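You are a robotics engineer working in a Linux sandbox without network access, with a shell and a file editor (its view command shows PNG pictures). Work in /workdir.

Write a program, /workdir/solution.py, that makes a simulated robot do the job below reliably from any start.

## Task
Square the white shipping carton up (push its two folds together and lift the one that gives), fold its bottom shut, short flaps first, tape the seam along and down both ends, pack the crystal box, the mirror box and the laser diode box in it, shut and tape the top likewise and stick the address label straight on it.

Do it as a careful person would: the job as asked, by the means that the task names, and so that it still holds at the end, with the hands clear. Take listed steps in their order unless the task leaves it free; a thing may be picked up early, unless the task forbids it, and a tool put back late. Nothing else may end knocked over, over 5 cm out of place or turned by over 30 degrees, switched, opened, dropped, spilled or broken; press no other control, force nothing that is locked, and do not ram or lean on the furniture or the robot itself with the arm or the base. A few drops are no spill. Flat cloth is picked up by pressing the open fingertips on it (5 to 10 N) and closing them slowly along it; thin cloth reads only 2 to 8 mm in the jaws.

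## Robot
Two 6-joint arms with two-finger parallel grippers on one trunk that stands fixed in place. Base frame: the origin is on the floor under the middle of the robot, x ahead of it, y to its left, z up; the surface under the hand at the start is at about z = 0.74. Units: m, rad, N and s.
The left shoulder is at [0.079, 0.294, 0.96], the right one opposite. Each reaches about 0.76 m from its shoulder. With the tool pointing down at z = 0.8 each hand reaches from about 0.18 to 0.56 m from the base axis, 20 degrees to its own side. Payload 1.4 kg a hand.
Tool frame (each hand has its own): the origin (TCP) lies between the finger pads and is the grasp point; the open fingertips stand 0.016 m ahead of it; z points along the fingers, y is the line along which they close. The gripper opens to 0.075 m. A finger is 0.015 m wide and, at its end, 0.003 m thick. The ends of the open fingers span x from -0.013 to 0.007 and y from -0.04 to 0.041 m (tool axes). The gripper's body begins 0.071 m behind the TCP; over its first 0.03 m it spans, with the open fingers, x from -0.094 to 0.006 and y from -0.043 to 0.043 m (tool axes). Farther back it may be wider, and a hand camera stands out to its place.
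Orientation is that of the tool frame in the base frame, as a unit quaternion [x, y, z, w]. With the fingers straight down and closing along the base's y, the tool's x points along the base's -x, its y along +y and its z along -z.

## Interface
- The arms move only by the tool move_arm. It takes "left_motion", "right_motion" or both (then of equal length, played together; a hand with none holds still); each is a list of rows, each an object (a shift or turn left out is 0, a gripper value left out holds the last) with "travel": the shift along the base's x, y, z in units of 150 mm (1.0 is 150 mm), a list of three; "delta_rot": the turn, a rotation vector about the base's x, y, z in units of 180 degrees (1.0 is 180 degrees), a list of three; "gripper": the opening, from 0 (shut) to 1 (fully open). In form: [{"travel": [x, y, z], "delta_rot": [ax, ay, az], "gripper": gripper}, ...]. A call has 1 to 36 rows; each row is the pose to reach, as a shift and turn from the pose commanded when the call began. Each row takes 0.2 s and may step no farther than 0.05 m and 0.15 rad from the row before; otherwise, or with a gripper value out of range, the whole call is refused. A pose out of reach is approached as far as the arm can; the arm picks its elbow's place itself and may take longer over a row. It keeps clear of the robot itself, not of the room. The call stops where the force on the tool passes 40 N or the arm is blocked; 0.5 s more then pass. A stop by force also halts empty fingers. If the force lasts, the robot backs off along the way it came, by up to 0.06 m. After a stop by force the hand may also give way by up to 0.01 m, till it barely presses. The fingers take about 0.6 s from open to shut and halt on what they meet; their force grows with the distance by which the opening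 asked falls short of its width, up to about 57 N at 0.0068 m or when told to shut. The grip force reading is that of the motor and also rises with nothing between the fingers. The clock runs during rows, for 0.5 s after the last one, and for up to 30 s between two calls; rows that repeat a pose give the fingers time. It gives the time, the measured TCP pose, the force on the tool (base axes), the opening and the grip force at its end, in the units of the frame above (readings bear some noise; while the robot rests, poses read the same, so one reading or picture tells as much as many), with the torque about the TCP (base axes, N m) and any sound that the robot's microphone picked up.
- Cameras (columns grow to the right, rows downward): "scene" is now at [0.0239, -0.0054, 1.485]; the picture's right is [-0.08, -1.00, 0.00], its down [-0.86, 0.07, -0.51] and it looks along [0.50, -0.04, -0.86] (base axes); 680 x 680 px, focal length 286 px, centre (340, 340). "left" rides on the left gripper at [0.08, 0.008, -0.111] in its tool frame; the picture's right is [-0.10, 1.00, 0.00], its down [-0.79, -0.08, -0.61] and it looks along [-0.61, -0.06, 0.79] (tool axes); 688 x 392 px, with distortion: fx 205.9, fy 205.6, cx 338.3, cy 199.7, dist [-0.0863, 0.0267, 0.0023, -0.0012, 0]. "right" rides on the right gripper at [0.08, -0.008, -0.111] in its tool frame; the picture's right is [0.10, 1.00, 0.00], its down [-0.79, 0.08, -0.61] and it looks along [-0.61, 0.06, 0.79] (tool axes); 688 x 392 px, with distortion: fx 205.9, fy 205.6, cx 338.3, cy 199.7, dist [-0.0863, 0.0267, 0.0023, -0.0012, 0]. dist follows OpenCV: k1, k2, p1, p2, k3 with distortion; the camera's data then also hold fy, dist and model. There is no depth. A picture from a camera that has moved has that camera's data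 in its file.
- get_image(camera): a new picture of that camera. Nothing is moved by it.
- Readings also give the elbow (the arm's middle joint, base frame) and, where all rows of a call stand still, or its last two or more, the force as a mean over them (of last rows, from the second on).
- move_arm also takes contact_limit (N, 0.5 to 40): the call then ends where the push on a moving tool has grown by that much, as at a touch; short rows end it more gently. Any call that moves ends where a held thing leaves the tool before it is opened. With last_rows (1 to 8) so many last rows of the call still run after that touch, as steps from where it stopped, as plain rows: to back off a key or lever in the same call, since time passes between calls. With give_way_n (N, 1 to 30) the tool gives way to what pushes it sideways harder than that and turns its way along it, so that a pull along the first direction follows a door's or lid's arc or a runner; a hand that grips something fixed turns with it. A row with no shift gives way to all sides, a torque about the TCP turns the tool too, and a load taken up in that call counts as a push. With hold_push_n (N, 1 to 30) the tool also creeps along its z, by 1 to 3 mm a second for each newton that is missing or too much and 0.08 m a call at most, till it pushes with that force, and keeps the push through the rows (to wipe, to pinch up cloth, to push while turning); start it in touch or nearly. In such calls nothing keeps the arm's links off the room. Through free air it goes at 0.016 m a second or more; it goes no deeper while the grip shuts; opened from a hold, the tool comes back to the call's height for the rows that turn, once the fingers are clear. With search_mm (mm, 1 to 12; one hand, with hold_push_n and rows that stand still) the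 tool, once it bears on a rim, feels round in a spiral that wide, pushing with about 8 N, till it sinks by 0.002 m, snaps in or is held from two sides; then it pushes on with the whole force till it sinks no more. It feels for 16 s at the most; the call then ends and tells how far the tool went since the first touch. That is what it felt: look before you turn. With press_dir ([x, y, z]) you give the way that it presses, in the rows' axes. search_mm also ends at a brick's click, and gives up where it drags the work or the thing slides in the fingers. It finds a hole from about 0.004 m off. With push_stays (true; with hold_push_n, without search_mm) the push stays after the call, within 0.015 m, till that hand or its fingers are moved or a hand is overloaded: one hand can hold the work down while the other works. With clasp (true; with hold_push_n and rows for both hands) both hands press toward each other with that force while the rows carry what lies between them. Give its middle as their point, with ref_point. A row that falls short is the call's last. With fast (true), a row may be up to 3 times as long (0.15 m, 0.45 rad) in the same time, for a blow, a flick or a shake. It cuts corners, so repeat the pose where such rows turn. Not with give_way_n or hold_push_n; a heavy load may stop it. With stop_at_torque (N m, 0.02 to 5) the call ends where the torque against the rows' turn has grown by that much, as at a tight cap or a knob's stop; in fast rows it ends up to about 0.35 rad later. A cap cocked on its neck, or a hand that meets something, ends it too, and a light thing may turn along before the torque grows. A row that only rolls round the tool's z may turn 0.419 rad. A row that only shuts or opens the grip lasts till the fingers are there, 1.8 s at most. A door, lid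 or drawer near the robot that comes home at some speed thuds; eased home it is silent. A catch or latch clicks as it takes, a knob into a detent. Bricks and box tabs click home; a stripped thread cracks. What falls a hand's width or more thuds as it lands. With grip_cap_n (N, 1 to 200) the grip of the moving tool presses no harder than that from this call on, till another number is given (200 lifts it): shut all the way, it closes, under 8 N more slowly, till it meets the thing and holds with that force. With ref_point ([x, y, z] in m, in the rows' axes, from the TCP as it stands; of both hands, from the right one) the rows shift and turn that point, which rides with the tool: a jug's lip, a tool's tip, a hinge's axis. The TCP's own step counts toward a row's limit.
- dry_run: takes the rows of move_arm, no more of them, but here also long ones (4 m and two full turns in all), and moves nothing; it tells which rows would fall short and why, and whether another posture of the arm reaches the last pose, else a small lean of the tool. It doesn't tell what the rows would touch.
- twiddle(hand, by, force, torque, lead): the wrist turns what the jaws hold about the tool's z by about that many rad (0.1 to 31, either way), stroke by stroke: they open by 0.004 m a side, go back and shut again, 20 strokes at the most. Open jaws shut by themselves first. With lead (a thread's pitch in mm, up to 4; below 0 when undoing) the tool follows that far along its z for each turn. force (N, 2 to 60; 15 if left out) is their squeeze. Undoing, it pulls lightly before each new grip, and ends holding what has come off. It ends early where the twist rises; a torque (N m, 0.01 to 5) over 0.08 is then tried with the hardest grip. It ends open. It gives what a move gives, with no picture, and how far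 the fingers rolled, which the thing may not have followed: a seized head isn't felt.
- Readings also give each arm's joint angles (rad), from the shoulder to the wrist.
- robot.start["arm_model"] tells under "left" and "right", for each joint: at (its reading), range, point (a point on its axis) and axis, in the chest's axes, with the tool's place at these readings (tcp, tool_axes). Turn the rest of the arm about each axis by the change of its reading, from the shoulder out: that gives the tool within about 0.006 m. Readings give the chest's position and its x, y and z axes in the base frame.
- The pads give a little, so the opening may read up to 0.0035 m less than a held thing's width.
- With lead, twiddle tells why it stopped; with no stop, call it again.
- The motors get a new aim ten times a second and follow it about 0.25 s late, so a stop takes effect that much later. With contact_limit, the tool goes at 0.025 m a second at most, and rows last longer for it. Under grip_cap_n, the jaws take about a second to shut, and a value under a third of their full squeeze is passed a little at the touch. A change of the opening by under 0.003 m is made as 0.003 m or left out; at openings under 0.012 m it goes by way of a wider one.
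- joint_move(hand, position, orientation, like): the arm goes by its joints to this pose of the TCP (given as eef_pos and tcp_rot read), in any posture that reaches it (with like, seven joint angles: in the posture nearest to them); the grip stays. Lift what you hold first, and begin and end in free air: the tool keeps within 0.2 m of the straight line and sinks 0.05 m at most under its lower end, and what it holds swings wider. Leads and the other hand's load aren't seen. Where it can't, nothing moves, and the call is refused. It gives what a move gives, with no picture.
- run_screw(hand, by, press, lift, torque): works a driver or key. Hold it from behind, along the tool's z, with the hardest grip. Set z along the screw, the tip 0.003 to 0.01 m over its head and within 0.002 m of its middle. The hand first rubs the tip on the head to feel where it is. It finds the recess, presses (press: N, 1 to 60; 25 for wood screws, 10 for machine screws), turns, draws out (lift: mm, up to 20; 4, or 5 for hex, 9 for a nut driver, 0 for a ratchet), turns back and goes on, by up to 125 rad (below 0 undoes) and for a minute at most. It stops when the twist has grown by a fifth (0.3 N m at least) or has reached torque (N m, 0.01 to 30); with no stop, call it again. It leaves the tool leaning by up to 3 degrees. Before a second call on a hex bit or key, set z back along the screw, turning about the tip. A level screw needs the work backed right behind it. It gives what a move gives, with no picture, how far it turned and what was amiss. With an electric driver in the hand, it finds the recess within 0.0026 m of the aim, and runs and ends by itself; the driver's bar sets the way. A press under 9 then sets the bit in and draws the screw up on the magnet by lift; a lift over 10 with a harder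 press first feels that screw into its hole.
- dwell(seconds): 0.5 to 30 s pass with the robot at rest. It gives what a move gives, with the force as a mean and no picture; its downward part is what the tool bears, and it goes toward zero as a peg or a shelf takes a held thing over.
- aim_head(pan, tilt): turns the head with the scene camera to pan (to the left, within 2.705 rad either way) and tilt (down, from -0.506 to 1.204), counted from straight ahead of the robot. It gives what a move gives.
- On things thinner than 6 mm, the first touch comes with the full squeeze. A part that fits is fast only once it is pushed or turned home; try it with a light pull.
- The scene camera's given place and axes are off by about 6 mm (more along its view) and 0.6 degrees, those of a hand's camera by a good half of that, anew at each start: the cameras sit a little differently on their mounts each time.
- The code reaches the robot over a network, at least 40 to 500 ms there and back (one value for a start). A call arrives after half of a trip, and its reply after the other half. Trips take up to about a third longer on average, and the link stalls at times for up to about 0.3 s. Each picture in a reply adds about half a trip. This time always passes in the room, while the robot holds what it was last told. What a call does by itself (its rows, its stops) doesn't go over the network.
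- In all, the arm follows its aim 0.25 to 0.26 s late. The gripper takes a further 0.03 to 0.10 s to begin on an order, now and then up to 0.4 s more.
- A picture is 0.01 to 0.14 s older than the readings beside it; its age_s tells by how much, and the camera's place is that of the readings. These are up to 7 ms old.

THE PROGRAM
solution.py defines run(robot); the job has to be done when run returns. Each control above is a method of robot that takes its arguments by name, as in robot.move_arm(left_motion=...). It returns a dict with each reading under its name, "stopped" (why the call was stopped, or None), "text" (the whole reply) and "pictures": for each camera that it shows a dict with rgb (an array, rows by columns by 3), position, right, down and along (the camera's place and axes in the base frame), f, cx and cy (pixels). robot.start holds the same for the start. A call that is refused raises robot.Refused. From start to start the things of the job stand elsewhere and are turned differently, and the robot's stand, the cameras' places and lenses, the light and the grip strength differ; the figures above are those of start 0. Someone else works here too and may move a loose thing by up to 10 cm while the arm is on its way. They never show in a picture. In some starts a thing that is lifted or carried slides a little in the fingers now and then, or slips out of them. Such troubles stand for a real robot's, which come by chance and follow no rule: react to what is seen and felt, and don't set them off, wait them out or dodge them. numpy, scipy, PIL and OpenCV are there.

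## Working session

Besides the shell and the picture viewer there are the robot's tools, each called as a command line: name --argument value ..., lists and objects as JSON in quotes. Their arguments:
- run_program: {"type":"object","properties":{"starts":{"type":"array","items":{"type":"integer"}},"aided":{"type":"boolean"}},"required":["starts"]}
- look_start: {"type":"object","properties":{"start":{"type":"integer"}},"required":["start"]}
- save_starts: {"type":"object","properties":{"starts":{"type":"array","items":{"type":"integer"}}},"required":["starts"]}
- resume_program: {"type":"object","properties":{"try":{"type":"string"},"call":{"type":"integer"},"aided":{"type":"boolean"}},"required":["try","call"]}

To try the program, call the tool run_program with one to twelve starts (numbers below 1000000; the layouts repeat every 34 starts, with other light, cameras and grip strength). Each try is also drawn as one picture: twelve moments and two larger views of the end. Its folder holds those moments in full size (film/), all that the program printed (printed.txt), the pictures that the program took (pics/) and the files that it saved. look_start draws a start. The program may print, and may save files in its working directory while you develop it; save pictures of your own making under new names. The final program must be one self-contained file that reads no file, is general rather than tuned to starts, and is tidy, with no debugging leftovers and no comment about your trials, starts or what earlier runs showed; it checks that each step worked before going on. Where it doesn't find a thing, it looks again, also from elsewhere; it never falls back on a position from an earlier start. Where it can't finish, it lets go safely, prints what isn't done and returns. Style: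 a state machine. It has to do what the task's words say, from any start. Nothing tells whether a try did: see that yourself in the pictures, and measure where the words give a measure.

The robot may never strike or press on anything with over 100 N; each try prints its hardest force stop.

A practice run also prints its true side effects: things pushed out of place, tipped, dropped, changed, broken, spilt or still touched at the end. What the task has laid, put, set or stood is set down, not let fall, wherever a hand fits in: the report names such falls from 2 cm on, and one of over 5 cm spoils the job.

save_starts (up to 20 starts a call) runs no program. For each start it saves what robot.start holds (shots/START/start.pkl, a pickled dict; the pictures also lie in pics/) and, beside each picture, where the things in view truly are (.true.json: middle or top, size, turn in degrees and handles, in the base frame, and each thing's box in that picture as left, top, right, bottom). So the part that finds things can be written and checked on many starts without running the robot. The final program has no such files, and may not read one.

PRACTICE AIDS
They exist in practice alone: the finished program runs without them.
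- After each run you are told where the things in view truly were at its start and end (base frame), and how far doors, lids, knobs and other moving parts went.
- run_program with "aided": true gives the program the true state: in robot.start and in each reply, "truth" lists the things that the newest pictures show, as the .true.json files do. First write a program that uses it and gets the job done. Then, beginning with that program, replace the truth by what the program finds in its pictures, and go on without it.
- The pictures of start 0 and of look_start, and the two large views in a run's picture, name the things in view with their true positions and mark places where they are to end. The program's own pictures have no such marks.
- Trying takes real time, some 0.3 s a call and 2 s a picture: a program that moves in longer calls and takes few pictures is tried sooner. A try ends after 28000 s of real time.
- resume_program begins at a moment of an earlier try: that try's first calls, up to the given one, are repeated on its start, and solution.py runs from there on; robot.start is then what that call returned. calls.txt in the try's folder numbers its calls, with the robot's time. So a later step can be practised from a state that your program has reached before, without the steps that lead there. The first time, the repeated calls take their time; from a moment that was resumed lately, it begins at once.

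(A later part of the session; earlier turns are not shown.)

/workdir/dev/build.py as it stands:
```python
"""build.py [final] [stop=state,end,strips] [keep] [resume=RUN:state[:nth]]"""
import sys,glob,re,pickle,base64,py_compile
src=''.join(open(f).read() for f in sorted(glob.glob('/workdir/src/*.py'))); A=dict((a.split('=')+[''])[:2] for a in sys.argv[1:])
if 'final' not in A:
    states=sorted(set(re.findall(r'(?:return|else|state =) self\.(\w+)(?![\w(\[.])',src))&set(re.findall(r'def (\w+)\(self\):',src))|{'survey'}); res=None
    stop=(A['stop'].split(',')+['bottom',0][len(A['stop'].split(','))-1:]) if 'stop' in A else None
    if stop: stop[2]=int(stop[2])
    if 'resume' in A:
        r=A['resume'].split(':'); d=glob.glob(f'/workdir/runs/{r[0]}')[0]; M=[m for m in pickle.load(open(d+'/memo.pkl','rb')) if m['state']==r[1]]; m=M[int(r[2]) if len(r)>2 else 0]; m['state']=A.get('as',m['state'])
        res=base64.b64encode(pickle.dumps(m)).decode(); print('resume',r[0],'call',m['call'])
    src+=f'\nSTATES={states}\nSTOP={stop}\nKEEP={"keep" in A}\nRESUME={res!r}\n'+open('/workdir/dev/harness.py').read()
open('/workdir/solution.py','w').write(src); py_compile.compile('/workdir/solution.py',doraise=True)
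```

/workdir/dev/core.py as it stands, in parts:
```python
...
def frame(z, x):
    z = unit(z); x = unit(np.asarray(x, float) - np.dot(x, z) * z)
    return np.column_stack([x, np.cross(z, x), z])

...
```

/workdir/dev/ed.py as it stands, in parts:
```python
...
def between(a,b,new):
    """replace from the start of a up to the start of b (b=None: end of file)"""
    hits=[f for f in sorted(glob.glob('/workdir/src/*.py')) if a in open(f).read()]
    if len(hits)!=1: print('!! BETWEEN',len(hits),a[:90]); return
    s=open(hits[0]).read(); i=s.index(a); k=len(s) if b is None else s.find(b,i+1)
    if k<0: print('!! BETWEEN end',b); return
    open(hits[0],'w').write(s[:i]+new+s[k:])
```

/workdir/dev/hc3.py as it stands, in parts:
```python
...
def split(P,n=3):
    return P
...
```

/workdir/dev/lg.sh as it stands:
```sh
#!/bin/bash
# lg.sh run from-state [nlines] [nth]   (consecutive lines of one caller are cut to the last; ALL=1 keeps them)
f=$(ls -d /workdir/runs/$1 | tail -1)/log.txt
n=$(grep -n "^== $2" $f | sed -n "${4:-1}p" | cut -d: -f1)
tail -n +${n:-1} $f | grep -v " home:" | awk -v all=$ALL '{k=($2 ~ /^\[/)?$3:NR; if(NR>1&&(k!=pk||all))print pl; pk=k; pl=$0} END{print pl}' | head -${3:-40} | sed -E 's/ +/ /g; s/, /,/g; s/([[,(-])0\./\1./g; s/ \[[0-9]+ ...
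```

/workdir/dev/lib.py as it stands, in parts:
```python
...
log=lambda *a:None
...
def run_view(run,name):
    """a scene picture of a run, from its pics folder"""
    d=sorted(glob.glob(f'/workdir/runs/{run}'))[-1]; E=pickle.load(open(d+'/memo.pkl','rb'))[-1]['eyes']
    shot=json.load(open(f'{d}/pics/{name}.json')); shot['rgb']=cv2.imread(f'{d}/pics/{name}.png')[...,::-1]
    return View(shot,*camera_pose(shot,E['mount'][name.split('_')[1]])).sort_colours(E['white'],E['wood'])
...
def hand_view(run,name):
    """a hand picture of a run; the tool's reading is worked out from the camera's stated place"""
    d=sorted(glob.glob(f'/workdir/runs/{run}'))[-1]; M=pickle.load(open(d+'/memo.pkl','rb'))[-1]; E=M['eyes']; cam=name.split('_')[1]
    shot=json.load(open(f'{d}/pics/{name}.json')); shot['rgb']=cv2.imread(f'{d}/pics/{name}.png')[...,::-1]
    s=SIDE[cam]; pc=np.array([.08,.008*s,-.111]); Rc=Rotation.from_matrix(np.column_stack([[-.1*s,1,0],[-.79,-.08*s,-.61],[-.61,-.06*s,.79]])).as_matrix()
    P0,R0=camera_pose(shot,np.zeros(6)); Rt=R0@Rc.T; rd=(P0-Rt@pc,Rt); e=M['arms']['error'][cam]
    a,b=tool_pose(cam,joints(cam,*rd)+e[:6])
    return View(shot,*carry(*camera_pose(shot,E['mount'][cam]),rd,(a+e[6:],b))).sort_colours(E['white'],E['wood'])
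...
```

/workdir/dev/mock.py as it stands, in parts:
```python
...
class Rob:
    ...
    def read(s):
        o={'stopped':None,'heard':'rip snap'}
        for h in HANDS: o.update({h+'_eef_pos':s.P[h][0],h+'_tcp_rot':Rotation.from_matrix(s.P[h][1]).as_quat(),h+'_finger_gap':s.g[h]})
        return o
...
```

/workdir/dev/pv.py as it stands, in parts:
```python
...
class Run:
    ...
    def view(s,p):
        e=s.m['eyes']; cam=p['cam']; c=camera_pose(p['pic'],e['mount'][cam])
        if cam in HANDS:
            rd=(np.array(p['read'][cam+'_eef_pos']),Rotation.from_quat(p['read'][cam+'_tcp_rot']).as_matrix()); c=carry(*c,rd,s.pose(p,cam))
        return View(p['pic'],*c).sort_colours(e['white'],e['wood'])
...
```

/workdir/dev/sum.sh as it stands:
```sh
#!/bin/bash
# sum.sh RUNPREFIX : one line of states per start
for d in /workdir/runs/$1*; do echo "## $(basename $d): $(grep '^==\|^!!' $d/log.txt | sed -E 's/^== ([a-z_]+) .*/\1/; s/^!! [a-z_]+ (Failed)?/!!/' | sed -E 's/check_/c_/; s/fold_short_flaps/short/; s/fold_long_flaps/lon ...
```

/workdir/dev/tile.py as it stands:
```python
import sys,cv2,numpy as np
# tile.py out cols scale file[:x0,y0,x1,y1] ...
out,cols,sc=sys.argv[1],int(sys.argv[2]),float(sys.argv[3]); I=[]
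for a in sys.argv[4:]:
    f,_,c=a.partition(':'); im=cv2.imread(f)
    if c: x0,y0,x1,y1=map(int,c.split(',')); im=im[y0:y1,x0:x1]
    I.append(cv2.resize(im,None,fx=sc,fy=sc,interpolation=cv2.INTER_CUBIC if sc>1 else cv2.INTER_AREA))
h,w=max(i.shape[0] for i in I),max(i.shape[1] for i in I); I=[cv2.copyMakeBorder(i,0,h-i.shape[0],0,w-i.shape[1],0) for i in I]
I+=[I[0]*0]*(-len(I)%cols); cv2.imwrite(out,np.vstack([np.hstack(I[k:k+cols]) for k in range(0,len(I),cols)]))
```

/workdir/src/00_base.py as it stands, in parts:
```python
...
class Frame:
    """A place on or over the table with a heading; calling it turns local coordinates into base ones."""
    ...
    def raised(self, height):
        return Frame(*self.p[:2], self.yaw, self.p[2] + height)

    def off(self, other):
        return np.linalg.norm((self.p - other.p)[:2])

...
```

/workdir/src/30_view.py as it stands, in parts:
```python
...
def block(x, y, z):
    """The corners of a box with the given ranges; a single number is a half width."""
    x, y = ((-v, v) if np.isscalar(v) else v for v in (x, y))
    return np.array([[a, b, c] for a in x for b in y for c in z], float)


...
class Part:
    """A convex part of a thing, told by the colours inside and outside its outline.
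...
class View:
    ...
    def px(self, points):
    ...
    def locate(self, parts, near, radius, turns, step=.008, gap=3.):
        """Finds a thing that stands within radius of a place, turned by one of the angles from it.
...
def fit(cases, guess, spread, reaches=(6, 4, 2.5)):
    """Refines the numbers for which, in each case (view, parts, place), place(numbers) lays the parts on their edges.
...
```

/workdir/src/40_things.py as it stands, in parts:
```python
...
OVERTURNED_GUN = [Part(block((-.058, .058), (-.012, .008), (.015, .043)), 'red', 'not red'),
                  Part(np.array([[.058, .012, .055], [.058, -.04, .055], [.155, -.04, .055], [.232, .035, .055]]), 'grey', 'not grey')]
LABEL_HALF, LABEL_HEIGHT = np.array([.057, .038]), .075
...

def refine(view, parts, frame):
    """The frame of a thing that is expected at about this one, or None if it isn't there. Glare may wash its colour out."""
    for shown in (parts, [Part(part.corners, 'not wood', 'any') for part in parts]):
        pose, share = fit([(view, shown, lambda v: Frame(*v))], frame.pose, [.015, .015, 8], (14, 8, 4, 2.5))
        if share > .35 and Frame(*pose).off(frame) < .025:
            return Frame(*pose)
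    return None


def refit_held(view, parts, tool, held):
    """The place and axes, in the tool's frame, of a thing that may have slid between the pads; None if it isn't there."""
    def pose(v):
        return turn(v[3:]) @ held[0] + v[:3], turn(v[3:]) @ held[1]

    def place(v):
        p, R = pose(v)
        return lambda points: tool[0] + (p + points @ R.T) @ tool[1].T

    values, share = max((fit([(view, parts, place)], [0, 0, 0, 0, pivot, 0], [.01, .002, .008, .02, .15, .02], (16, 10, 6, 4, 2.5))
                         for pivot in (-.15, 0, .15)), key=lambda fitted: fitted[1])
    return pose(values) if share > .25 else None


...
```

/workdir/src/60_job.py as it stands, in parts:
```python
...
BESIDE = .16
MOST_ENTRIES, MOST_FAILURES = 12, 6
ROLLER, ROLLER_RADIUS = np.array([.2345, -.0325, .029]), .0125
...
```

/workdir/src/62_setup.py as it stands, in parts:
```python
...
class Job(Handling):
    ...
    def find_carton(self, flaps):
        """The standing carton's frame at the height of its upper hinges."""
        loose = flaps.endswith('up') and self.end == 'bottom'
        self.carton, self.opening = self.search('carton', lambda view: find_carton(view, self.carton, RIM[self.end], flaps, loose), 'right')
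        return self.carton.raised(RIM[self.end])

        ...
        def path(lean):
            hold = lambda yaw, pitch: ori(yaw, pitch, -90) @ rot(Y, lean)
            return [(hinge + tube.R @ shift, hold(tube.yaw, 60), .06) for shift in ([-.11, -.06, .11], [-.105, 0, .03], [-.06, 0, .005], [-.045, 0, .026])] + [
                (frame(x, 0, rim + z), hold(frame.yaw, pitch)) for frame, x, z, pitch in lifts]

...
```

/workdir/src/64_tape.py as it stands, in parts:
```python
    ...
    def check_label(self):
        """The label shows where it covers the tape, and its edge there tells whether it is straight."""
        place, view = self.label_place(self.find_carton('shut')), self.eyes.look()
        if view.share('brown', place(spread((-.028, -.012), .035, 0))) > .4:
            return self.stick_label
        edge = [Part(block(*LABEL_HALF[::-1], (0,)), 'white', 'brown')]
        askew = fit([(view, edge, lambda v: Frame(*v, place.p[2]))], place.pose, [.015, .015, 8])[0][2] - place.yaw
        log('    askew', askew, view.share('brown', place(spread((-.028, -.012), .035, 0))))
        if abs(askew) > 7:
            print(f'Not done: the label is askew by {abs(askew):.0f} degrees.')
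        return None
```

View /tmp/t.png

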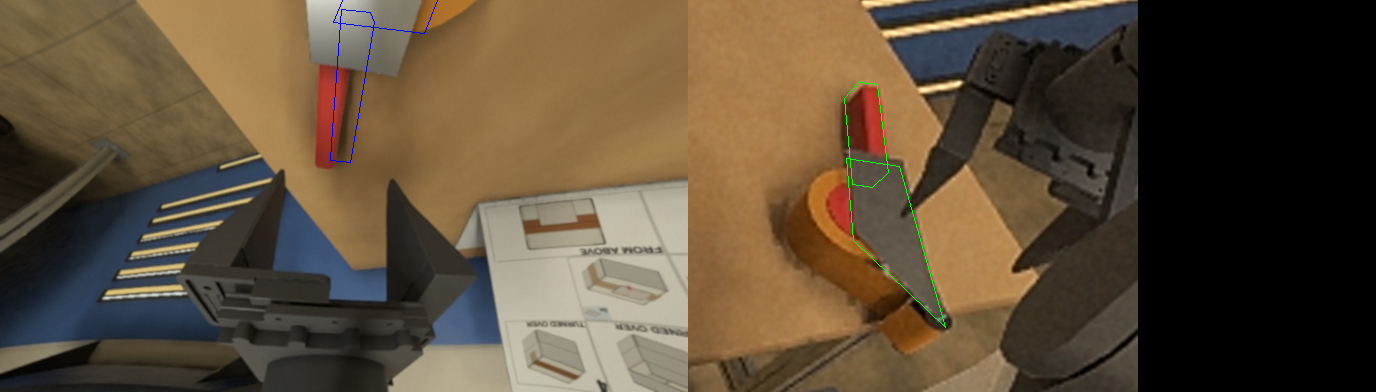

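```bash
cd /workdir && cat > /tmp/e.py <<'E'
import sys; sys.path.insert(0,'dev'); from ed import *
between("def refine(view, parts, frame):","def refit_held",'''def refine(view, parts, frame):
    """The frame of a thing that is expected at about this one, or None if it isn't there. Glare may wash its colour out."""
    within = max(.025, .4 * np.ptp(parts[0].corners[:, 0]))
    for shown in (parts, [Part(part.corners, 'not wood', 'any') for part in parts]):
        pose, share = fit([(view, shown, lambda v: Frame(*v))], frame.pose, [.015, .015, 8], (14, 8, 4, 2.5))
        if share > .35 and Frame(*pose).off(frame) < .025:
            return Frame(*pose)
    found, share = view.locate(parts, frame, within, range(-12, 13, 4), .005)
    return found if share > .5 and found.off(frame) < within else None


''')
sub("MOST_ENTRIES, MOST_FAILURES = 12, 6","MOST_ENTRIES, MOST_FAILURES = 16, 10")
E
python3 /tmp/e.py; cat > /tmp/a.py <<'E'
exec(open('dev/lib.py').read())
print(refine(hand_view('150_start166','253_right'),OVERTURNED_GUN,Frame(.4345,-.6536,157.5)).pose)
ims=[]
for d in sorted(glob.glob('runs/1[1-5]*_start*')):
    r=os.path.basename(d); L=open(d+'/log.txt').read()
    if 'askew' not in L or not os.path.exists(d+'/memo.pkl'): continue
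    try:
        name=sorted([f[:-4] for f in os.listdir(d+'/pics') if f.endswith('scene.png')],key=lambda f:int(f.split('_')[0]))[-1]
        v=run_view(r,name)
    except Exception as e: continue
    c,_=find_carton(v,Frame(.43,-.14,-5),.103,'shut',False); rim=c.raised(.103)
    place=Frame(*rim(.028, 0)[:2], rim.yaw, rim.p[2] + .004)
    out=[]
    for col in ('tape','brown'):
        edge = [Part(block(*LABEL_HALF[::-1], (0,)), 'white', col)]
        p,s=fit([(v, edge, lambda v: Frame(*v, place.p[2]))], place.pose, [.015, .015, 8]); out+=[round(p[2]-place.yaw,1),round(s,2)]
    edge = [Part(block(*LABEL_HALF[::-1], (0,)), 'white', 'brown', block((-.02,.1),.1,(0,)))]
    p,s=fit([(v, edge, lambda v: Frame(*v, place.p[2]))], place.pose, [.015, .015, 8]); out+=[round(p[2]-place.yaw,1),round(s,2)]
    print(r,*out)
    if r in('150_start177','150_start174'):
        u=v.px(place.p).astype(int); ims.append(cv2.resize(v.rgb[u[1]-45:u[1]+45,u[0]-70:u[0]+70,::-1].astype(np.uint8),None,fx=4,fy=4,interpolation=cv2.INTER_CUBIC))
cv2.imwrite('/tmp/t.png',np.hstack(ims))
E
python3 /tmp/a.py
```

```text
[  0.46269322  -0.68148894 154.94850157]
111_start43 2.1 0.48 2.1 0.5 2.1 1.0
111_start44 0.7 0.51 0.7 0.51 0.8 1.0
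111_start47 0.6 0.49 -0.7 0.38 0.6 1.0
111_start82 -1.5 0.52 -1.5 0.58 -1.3 1.0
117_start42 0.9 0.47 0.8 0.47 0.9 1.0
117_start43 2.2 0.48 2.1 0.48 2.2 1.0
117_start50 0.8 0.45 0.8 0.45 0.6 0.92
117_start51 0.1 0.48 0.1 0.48 0.1 1.0
117_start53 1.9 0.49 1.9 0.49 1.9 1.0
117_start54 0.4 0.48 0.4 0.48 0.4 1.0
127_start55 1.5 0.52 1.5 0.52 1.5 1.0
127_start56 0.6 0.44 0.5 0.47 0.5 0.93
127_start59 2.0 0.49 2.0 0.49 2.1 1.0
127_start61 0.9 0.48 0.9 0.48 0.8 1.0
127_start62 1.2 0.47 1.2 0.47 1.0 1.0
139_start67 -0.5 0.49 -0.5 0.49 -0.5 1.0
140_start108 0.5 0.45 0.5 0.45 0.3 0.92
140_start114 0.9 0.48 0.9 0.48 0.9 1.0
140_start63 0.6 0.5 0.6 0.5 0.7 1.0
140_start66 -0.4 0.37 -0.4 0.4 0.2 0.64
149_start101 2.5 0.58 2.5 0.58 2.3 1.0
149_start125 0.7 0.47 0.8 0.47 0.7 1.0
149_start137 0.1 0.5 0.1 0.5 0.1 1.0
149_start151 -1.0 0.48 -1.0 0.48 -1.0 1.0
149_start160 1.4 0.48 1.4 0.48 1.2 1.0
150_start138 0.2 0.5 0.2 0.5 0.2 1.0
150_start171 0.0 0.47 0.0 0.5 0.0 1.0
150_start174 2.0 0.48 2.0 0.48 1.8 1.0
150_start177 1.0 0.48 -8.1 0.34 1.1 1.0
150_start180 1.0 0.45 1.1 0.52 1.1 1.0
```

View /tmp/t.png

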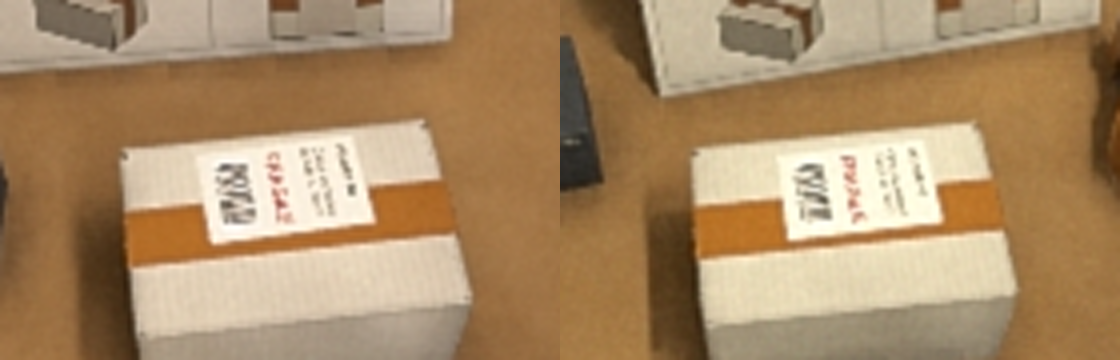

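```bash
cd /workdir && cat > /tmp/e.py <<'E'
import sys; sys.path.insert(0,'dev'); from ed import *
sub("(0,)), 'white', 'brown')]","(0,)), 'white', 'brown', block((-.02, .1), .1, (0,)))]")
E
python3 /tmp/e.py; python3 dev/build.py; ls runs/150_start177/film; python3 dev/tile.py /tmp/t.png 1 1.5 runs/150_start177/film.png:120,600,1280,1000
```

```text
00_0s.png
01_248s.png
02_544s.png
03_664s.png
04_811s.png
05_1033s.png
06_1150s.png
07_1201s.png
08_1301s.png
09_1329s.png
10_1429s.png
11_1446s.png
```

View /tmp/t.png

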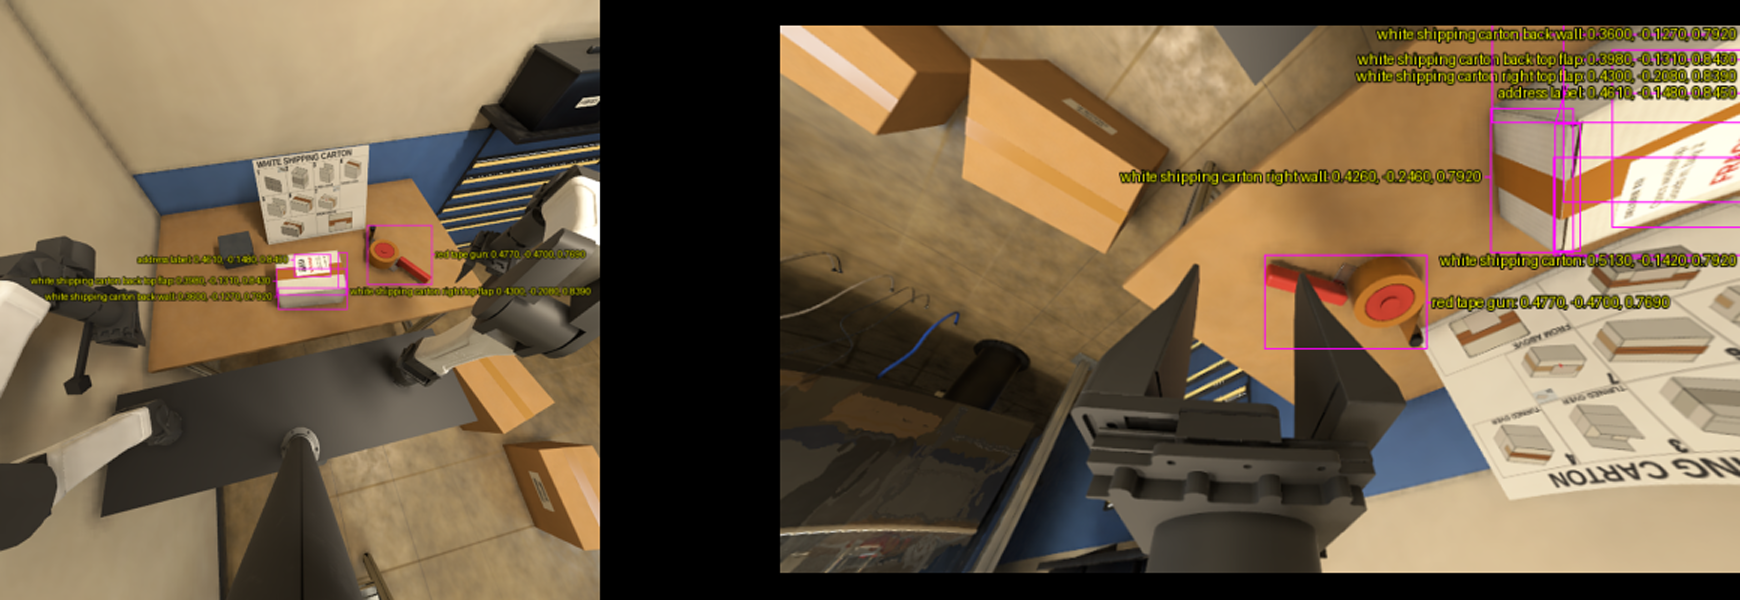

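```bash
cd /workdir && python3 dev/build.py resume=150_start166:tape:2 stop=turn_carton,bottom,1
```

```text
resume 150_start166 call 234
```

```bash
cd /workdir && python3 dev/build.py resume=150_start166:tape:1 stop=turn_carton,bottom,1
```

```text
resume 150_start166 call 216
```

resume_program --try "150_start166" --call 216 --aided true

```text
start 166: the program ran to its end; ended at 543 s after 94 calls; force stops 0; side effects: none; picture: runs/151_start166/film.png
truly, at the start (base frame, m): white shipping carton middle [0.46, -0.092, 0.742], turned -83.0 degrees; crystal box middle [0.415, 0.219, 0.757], turned -165.0 degrees; white shipping carton inside top [0.416, -0.098, 0.818], turned -83.0 degrees; mirror box middle [0.327, 0.182, 0.757], turned -108.0 degrees; laser diode box middle [0.435, 0.098, 0.755], turned -30.0 degrees; address label middle [0.602, 0.1, 0.815], turned -103.0 degrees; white shipping carton front bottom flap middle [0.372, -0.103, 0.742], turned to 0.0 degrees (shut 90.0, open 0.0); white shipping carton left bottom flap middle [0.372, -0.068, 0.748], turned to 0.0 degrees (shut 90.0, open 0.0); white shipping carton back bottom flap middle [0.39, -0.252, 0.751], turned to 0.0 degrees (shut 90.0, open 0.0); white shipping carton left wall middle [0.456, -0.058, 0.748], turned to 2.0 degrees (shut 90.0, open 0.0); white shipping carton back wall middle [0.479, -0.241, 0.751], turned to 178.0 degrees (shut 90.0, open 0.0); white shipping carton left top flap middle [0.54, -0.047, 0.748], turned to 0.0 degrees (shut 90.0, open 0.0); white shipping carton front top flap middle [0.548, -0.082, 0.742], turned to 0.0 degrees (shut 90.0, open 0.0); white shipping carton back top flap middle [0.567, -0.23, 0.751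], turned to 0.0 degrees (shut 90.0, open 0.0); label feeder middle [0.627, 0.094, 0.777], turned -103.0 degrees; red tape gun middle [0.45, -0.479, 0.769], turned 4.0 degrees
truly, at the end (base frame, m): white shipping carton middle [0.335, -0.069, 0.866], turned -92.0 degrees; crystal box middle [0.415, 0.219, 0.757], turned -165.0 degrees; white shipping carton inside top [0.412, -0.071, 0.911], turned -92.0 degrees; mirror box middle [0.327, 0.182, 0.757], turned -108.0 degrees; laser diode box middle [0.333, 0.325, 0.755], turned -110.0 degrees; address label middle [0.602, 0.1, 0.815], turned -103.0 degrees; red tape gun middle [0.38, -0.558, 0.769], turned -110.0 degrees; white shipping carton left wall middle [0.416, 0.04, 0.866], turned to 89.8 degrees (shut 90.0, open 0.0); white shipping carton left bottom flap middle [0.414, 0.002, 0.913], turned to 90.0 degrees (shut 90.0, open 0.0); white shipping carton right wall middle [0.408, -0.183, 0.866], turned to 89.8 degrees (shut 90.0, open 0.0); white shipping carton left top flap middle [0.416, 0.04, 0.782], turned to 1.1 degrees (shut 90.0, open 0.0); white shipping carton right bottom flap middle [0.409, -0.145, 0.913], turned to 90.0 degrees (shut 90.0, open 0.0); white shipping carton front bottom flap middle [0.373, -0.07, 0.917], turned to 90.3 degrees (shut 90.0, open 0.0); white shipping carton right top flap middle [0.408, -0.183, 0.782], turned to -0.0 degrees (shut 90.0, open 0.0); white shipping carton back bottom flap middle [0.45, -0.073, 0.917], turned to 90.1 degrees (shut 90.0, open 0.0); white shipping carton front top flap middle [0.335, -0.069, 0.778], turned to 0.4 degrees (shut 90.0, open 0.0)
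truly, parts that move: white shipping carton front bottom flap turns from 90 (shut) to 0 (open) degrees: 0 at the start, -1.3 to 90.3 on the way, 90.3 at the end; white shipping carton left bottom flap turns from 90 (shut) to 0 (open) degrees: 0 at the start, -0.3 to 96.9 on the way, 90 at the end; white shipping carton back bottom flap turns from 90 (shut) to 0 (open) degrees: 0 at the start, -21.2 to 90.3 on the way, 90.1 at the end; white shipping carton left wall turns from 90 (shut) to 0 (open) degrees: 2 at the start, 2 to 135 on the way, 89.8 at the end; white shipping carton back wall turns from 90 (shut) to 0 (open) degrees: 178 at the start, 45 to 178 on the way, 90.2 at the end; white shipping carton left top flap turns from 90 (shut) to 0 (open) degrees: 0 at the start, 0 to 4.5 on the way, 1.1 at the end; white shipping carton front top flap turns from 90 (shut) to 0 (open) degrees: 0 at the start, 0 to 5 on the way, 0.4 at the end; white shipping carton back top flap turns from 90 (shut) to 0 (open) degrees: 0 at the start, -1.6 to 1.7 on the way, 1.1 at the end
tape: the arm was stopped (stopped in row 29 (right hand): the held thing left the tool; the commanded pose is now the measured one)
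The job is at its end.
```

```bash
cd /workdir && dev/sum.sh 151; dev/lg.sh '151_start166' 'tape' 40 | grep -v ODD | cut -c1-90
```

```text
## 151_start166:  tape !!('the arm was stopped (stopped in row 29 (right hand): the held thin c_tape tape c_tape turn
taped 0.00 0.00; taped 1.00 1.00; 
== tape bottom call 216 t 375 | 
 ? find_gun ('(.434,-.653,157.5)',False) T(.416,-.075,-2.0)
 219 :885 r e[0,-4,2] F[0,0,0] g75 m-4 | C[.34,-.072,.866] y-92 t90 leb=87 rib=87 frb=52
 220 :886 r e[0,-2,1] F[0,0,0] g75 m14 | C[.34,-.072,.866] y-92 t90 leb=87 rib=87 frb=52
 ? refine (.441,-.671,154.8) T(.416,-.075,-2.0)
 222 :891 r e[2,1,3] F[0,0,-1] g52 m14 | C[.34,-.072,.866] y-92 t90 leb=87 rib=87 frb=52
 223 :894 r e[0,0,-1] F[0,0,0] g22 m14 | C[.34,-.072,.866] y-92 t90 leb=87 rib=87 frb=52
 224 :1198 r e[-3,3,-14] F[0,0,3] g22 m-3 H[120,23,7] gf6 | C[.34,-.072,.866] y-92 t90 leb
 225 :1199 r e[-2,1,-14] F[0,0,5] g22 m7 | C[.34,-.072,.866] y-92 t90 leb=87 rib=87 frb=52
 226 :1201 r e[0,0,0] F[0,0,0] g23 H[-1,-86,123] gf0 stopped in row 29 (right hand): the h
!! tape Failed('the arm was stopped (stopped in row 29 (right hand): the held thing left t
 227 :915 r e[0,0,0] F[0,0,0] g12 H[0,-86,123] gf0 | C[.34,-.072,.866] y-92 t90 w90 bab=52
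 228 :920 r e[1,0,-4] F[0,0,2] g0 | C[.34,-.072,.866] y-92 t90 w90 bab=52 leb=87 rib=87 fr
 230 :915 l e[0,0,0] F[0,0,0] g52 m14 | C[.34,-.072,.866] y-92 t90 w90 bab=52 leb=87 rib=8
 231 :918 l e[0,0,0] F[0,0,0] g64 m14 | C[.34,-.072,.866] y-92 t90 w90 bab=52 leb=87 rib=8
 232 :920 l e[-4,-1,-5] a16 F[0,0,2] g64 m-10 | C[.34,-.072,.866] y-92 t90 w90 bab=52 leb=
== check_tape bottom call 233 t 409 | C[.34,-.072,.866] y-92 t90 w90 bab=52 leb=87 rib=87 
 ? find_carton 0.175 loose False ('(.417,-.073,-1.4)',90.0) T(.416,-.075,-2.0)
 236 :1618 r e[-2,-1,2] F[0,1,-1] g75 | C[.34,-.072,.866] y-92 t90 w90 bab=52 leb=87 rib=8
 taped 0.0 0.0
== tape bottom call 238 t 417 | C[.34,-.072,.866] y-92 t90 w90 bab=52 leb=87 rib=87 frb=52
 ? find_gun ('(.344,-.452,230.5)',True) T(.416,-.075,-2.0)
 ? find_gun ('(.344,-.452,230.5)',True) T(.416,-.075,-2.0)
 241 :885 r e[0,0,2] F[0,0,-1] g75 m16 | C[.34,-.072,.866] y-92 t90 w90 bab=52 leb=87 rib=
 242 :886 r e[0,0,3] F[0,0,-2] g75 m16 | C[.34,-.072,.866] y-92 t90 w90 bab=52 leb=87 rib=
 ? refine (.340,-.460,229.7) T(.416,-.075,-2.0)
 244 :891 r e[2,2,2] F[0,0,-1] g51 m18 | C[.34,-.072,.866] y-92 t90 w90 bab=52 leb=87 rib=
 245 :894 r e[1,0,2] F[0,0,-1] g22 m18 | C[.34,-.072,.866] y-92 t90 w90 bab=52 leb=87 rib=
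 246 :1224 r e[-4,0,-4] F[-1,-1,6] g22 m18 H[-81,16,19] gf60 | C[.34,-.072,.866] y-92 t90 
 247 :1227 r e[-3,-2,0] F[0,-1,4] g22 H[-81,15,19] gf60 | C[.34,-.072,.866] y-92 t90 w90 b
 248 :1230 r e[-1,3,2] F[0,0,-1] g22 H[-79,15,18] gf60 | C[.34,-.072,.866] y-92 t90 w90 ba
 249 :906 r e[-1,3,2] F[0,0,-1] g44 | C[.34,-.072,.866] y-92 t90 w90 bab=52 leb=87 rib=87 
 250 :907 r e[-1,1,-4] F[0,0,2] g44 | C[.34,-.072,.866] y-92 t90 w90 bab=52 leb=87 rib=87 
 ? find_gun ('(.400,-.454,249.9)',True) T(.416,-.075,-2.0)
 ? find_carton 0.175 loose False ('(.417,-.073,-1.4)',90.0) T(.416,-.075,-2.0)
 254 :1537 l e[0,2,0] F[0,0,0] g0 r e[1,-1,1] F[0,0,0] g0 | C[.34,-.072,.866] y-92 t90 w90
 255 :1538 l e[1,0,3] F[0,-1,-1] g0 r e[1,-2,-4] F[0,0,1] g0 | C[.34,-.072,.866] y-92 t90 
 256 :1447 l e[-3,6,0] F[0,-1,-8] g0 r e[-3,-6,-2] F[0,1,-7] g0 | C[.335,-.072,.866] y-92 
 257 :1541 l e[-1,2,1] F[1,-1,-7] g0 LAG53 | C[.335,-.072,.866] y-92 t90 w90 bab=90 leb=90
 258 :1542 l e[-5,7,-2] F[1,-1,-10] g40 LAG55 | C[.335,-.072,.866] y-92 t90 w90 bab=90 leb
```

```bash
cd /workdir && python3 dev/build.py
```

```text
(no output)
```

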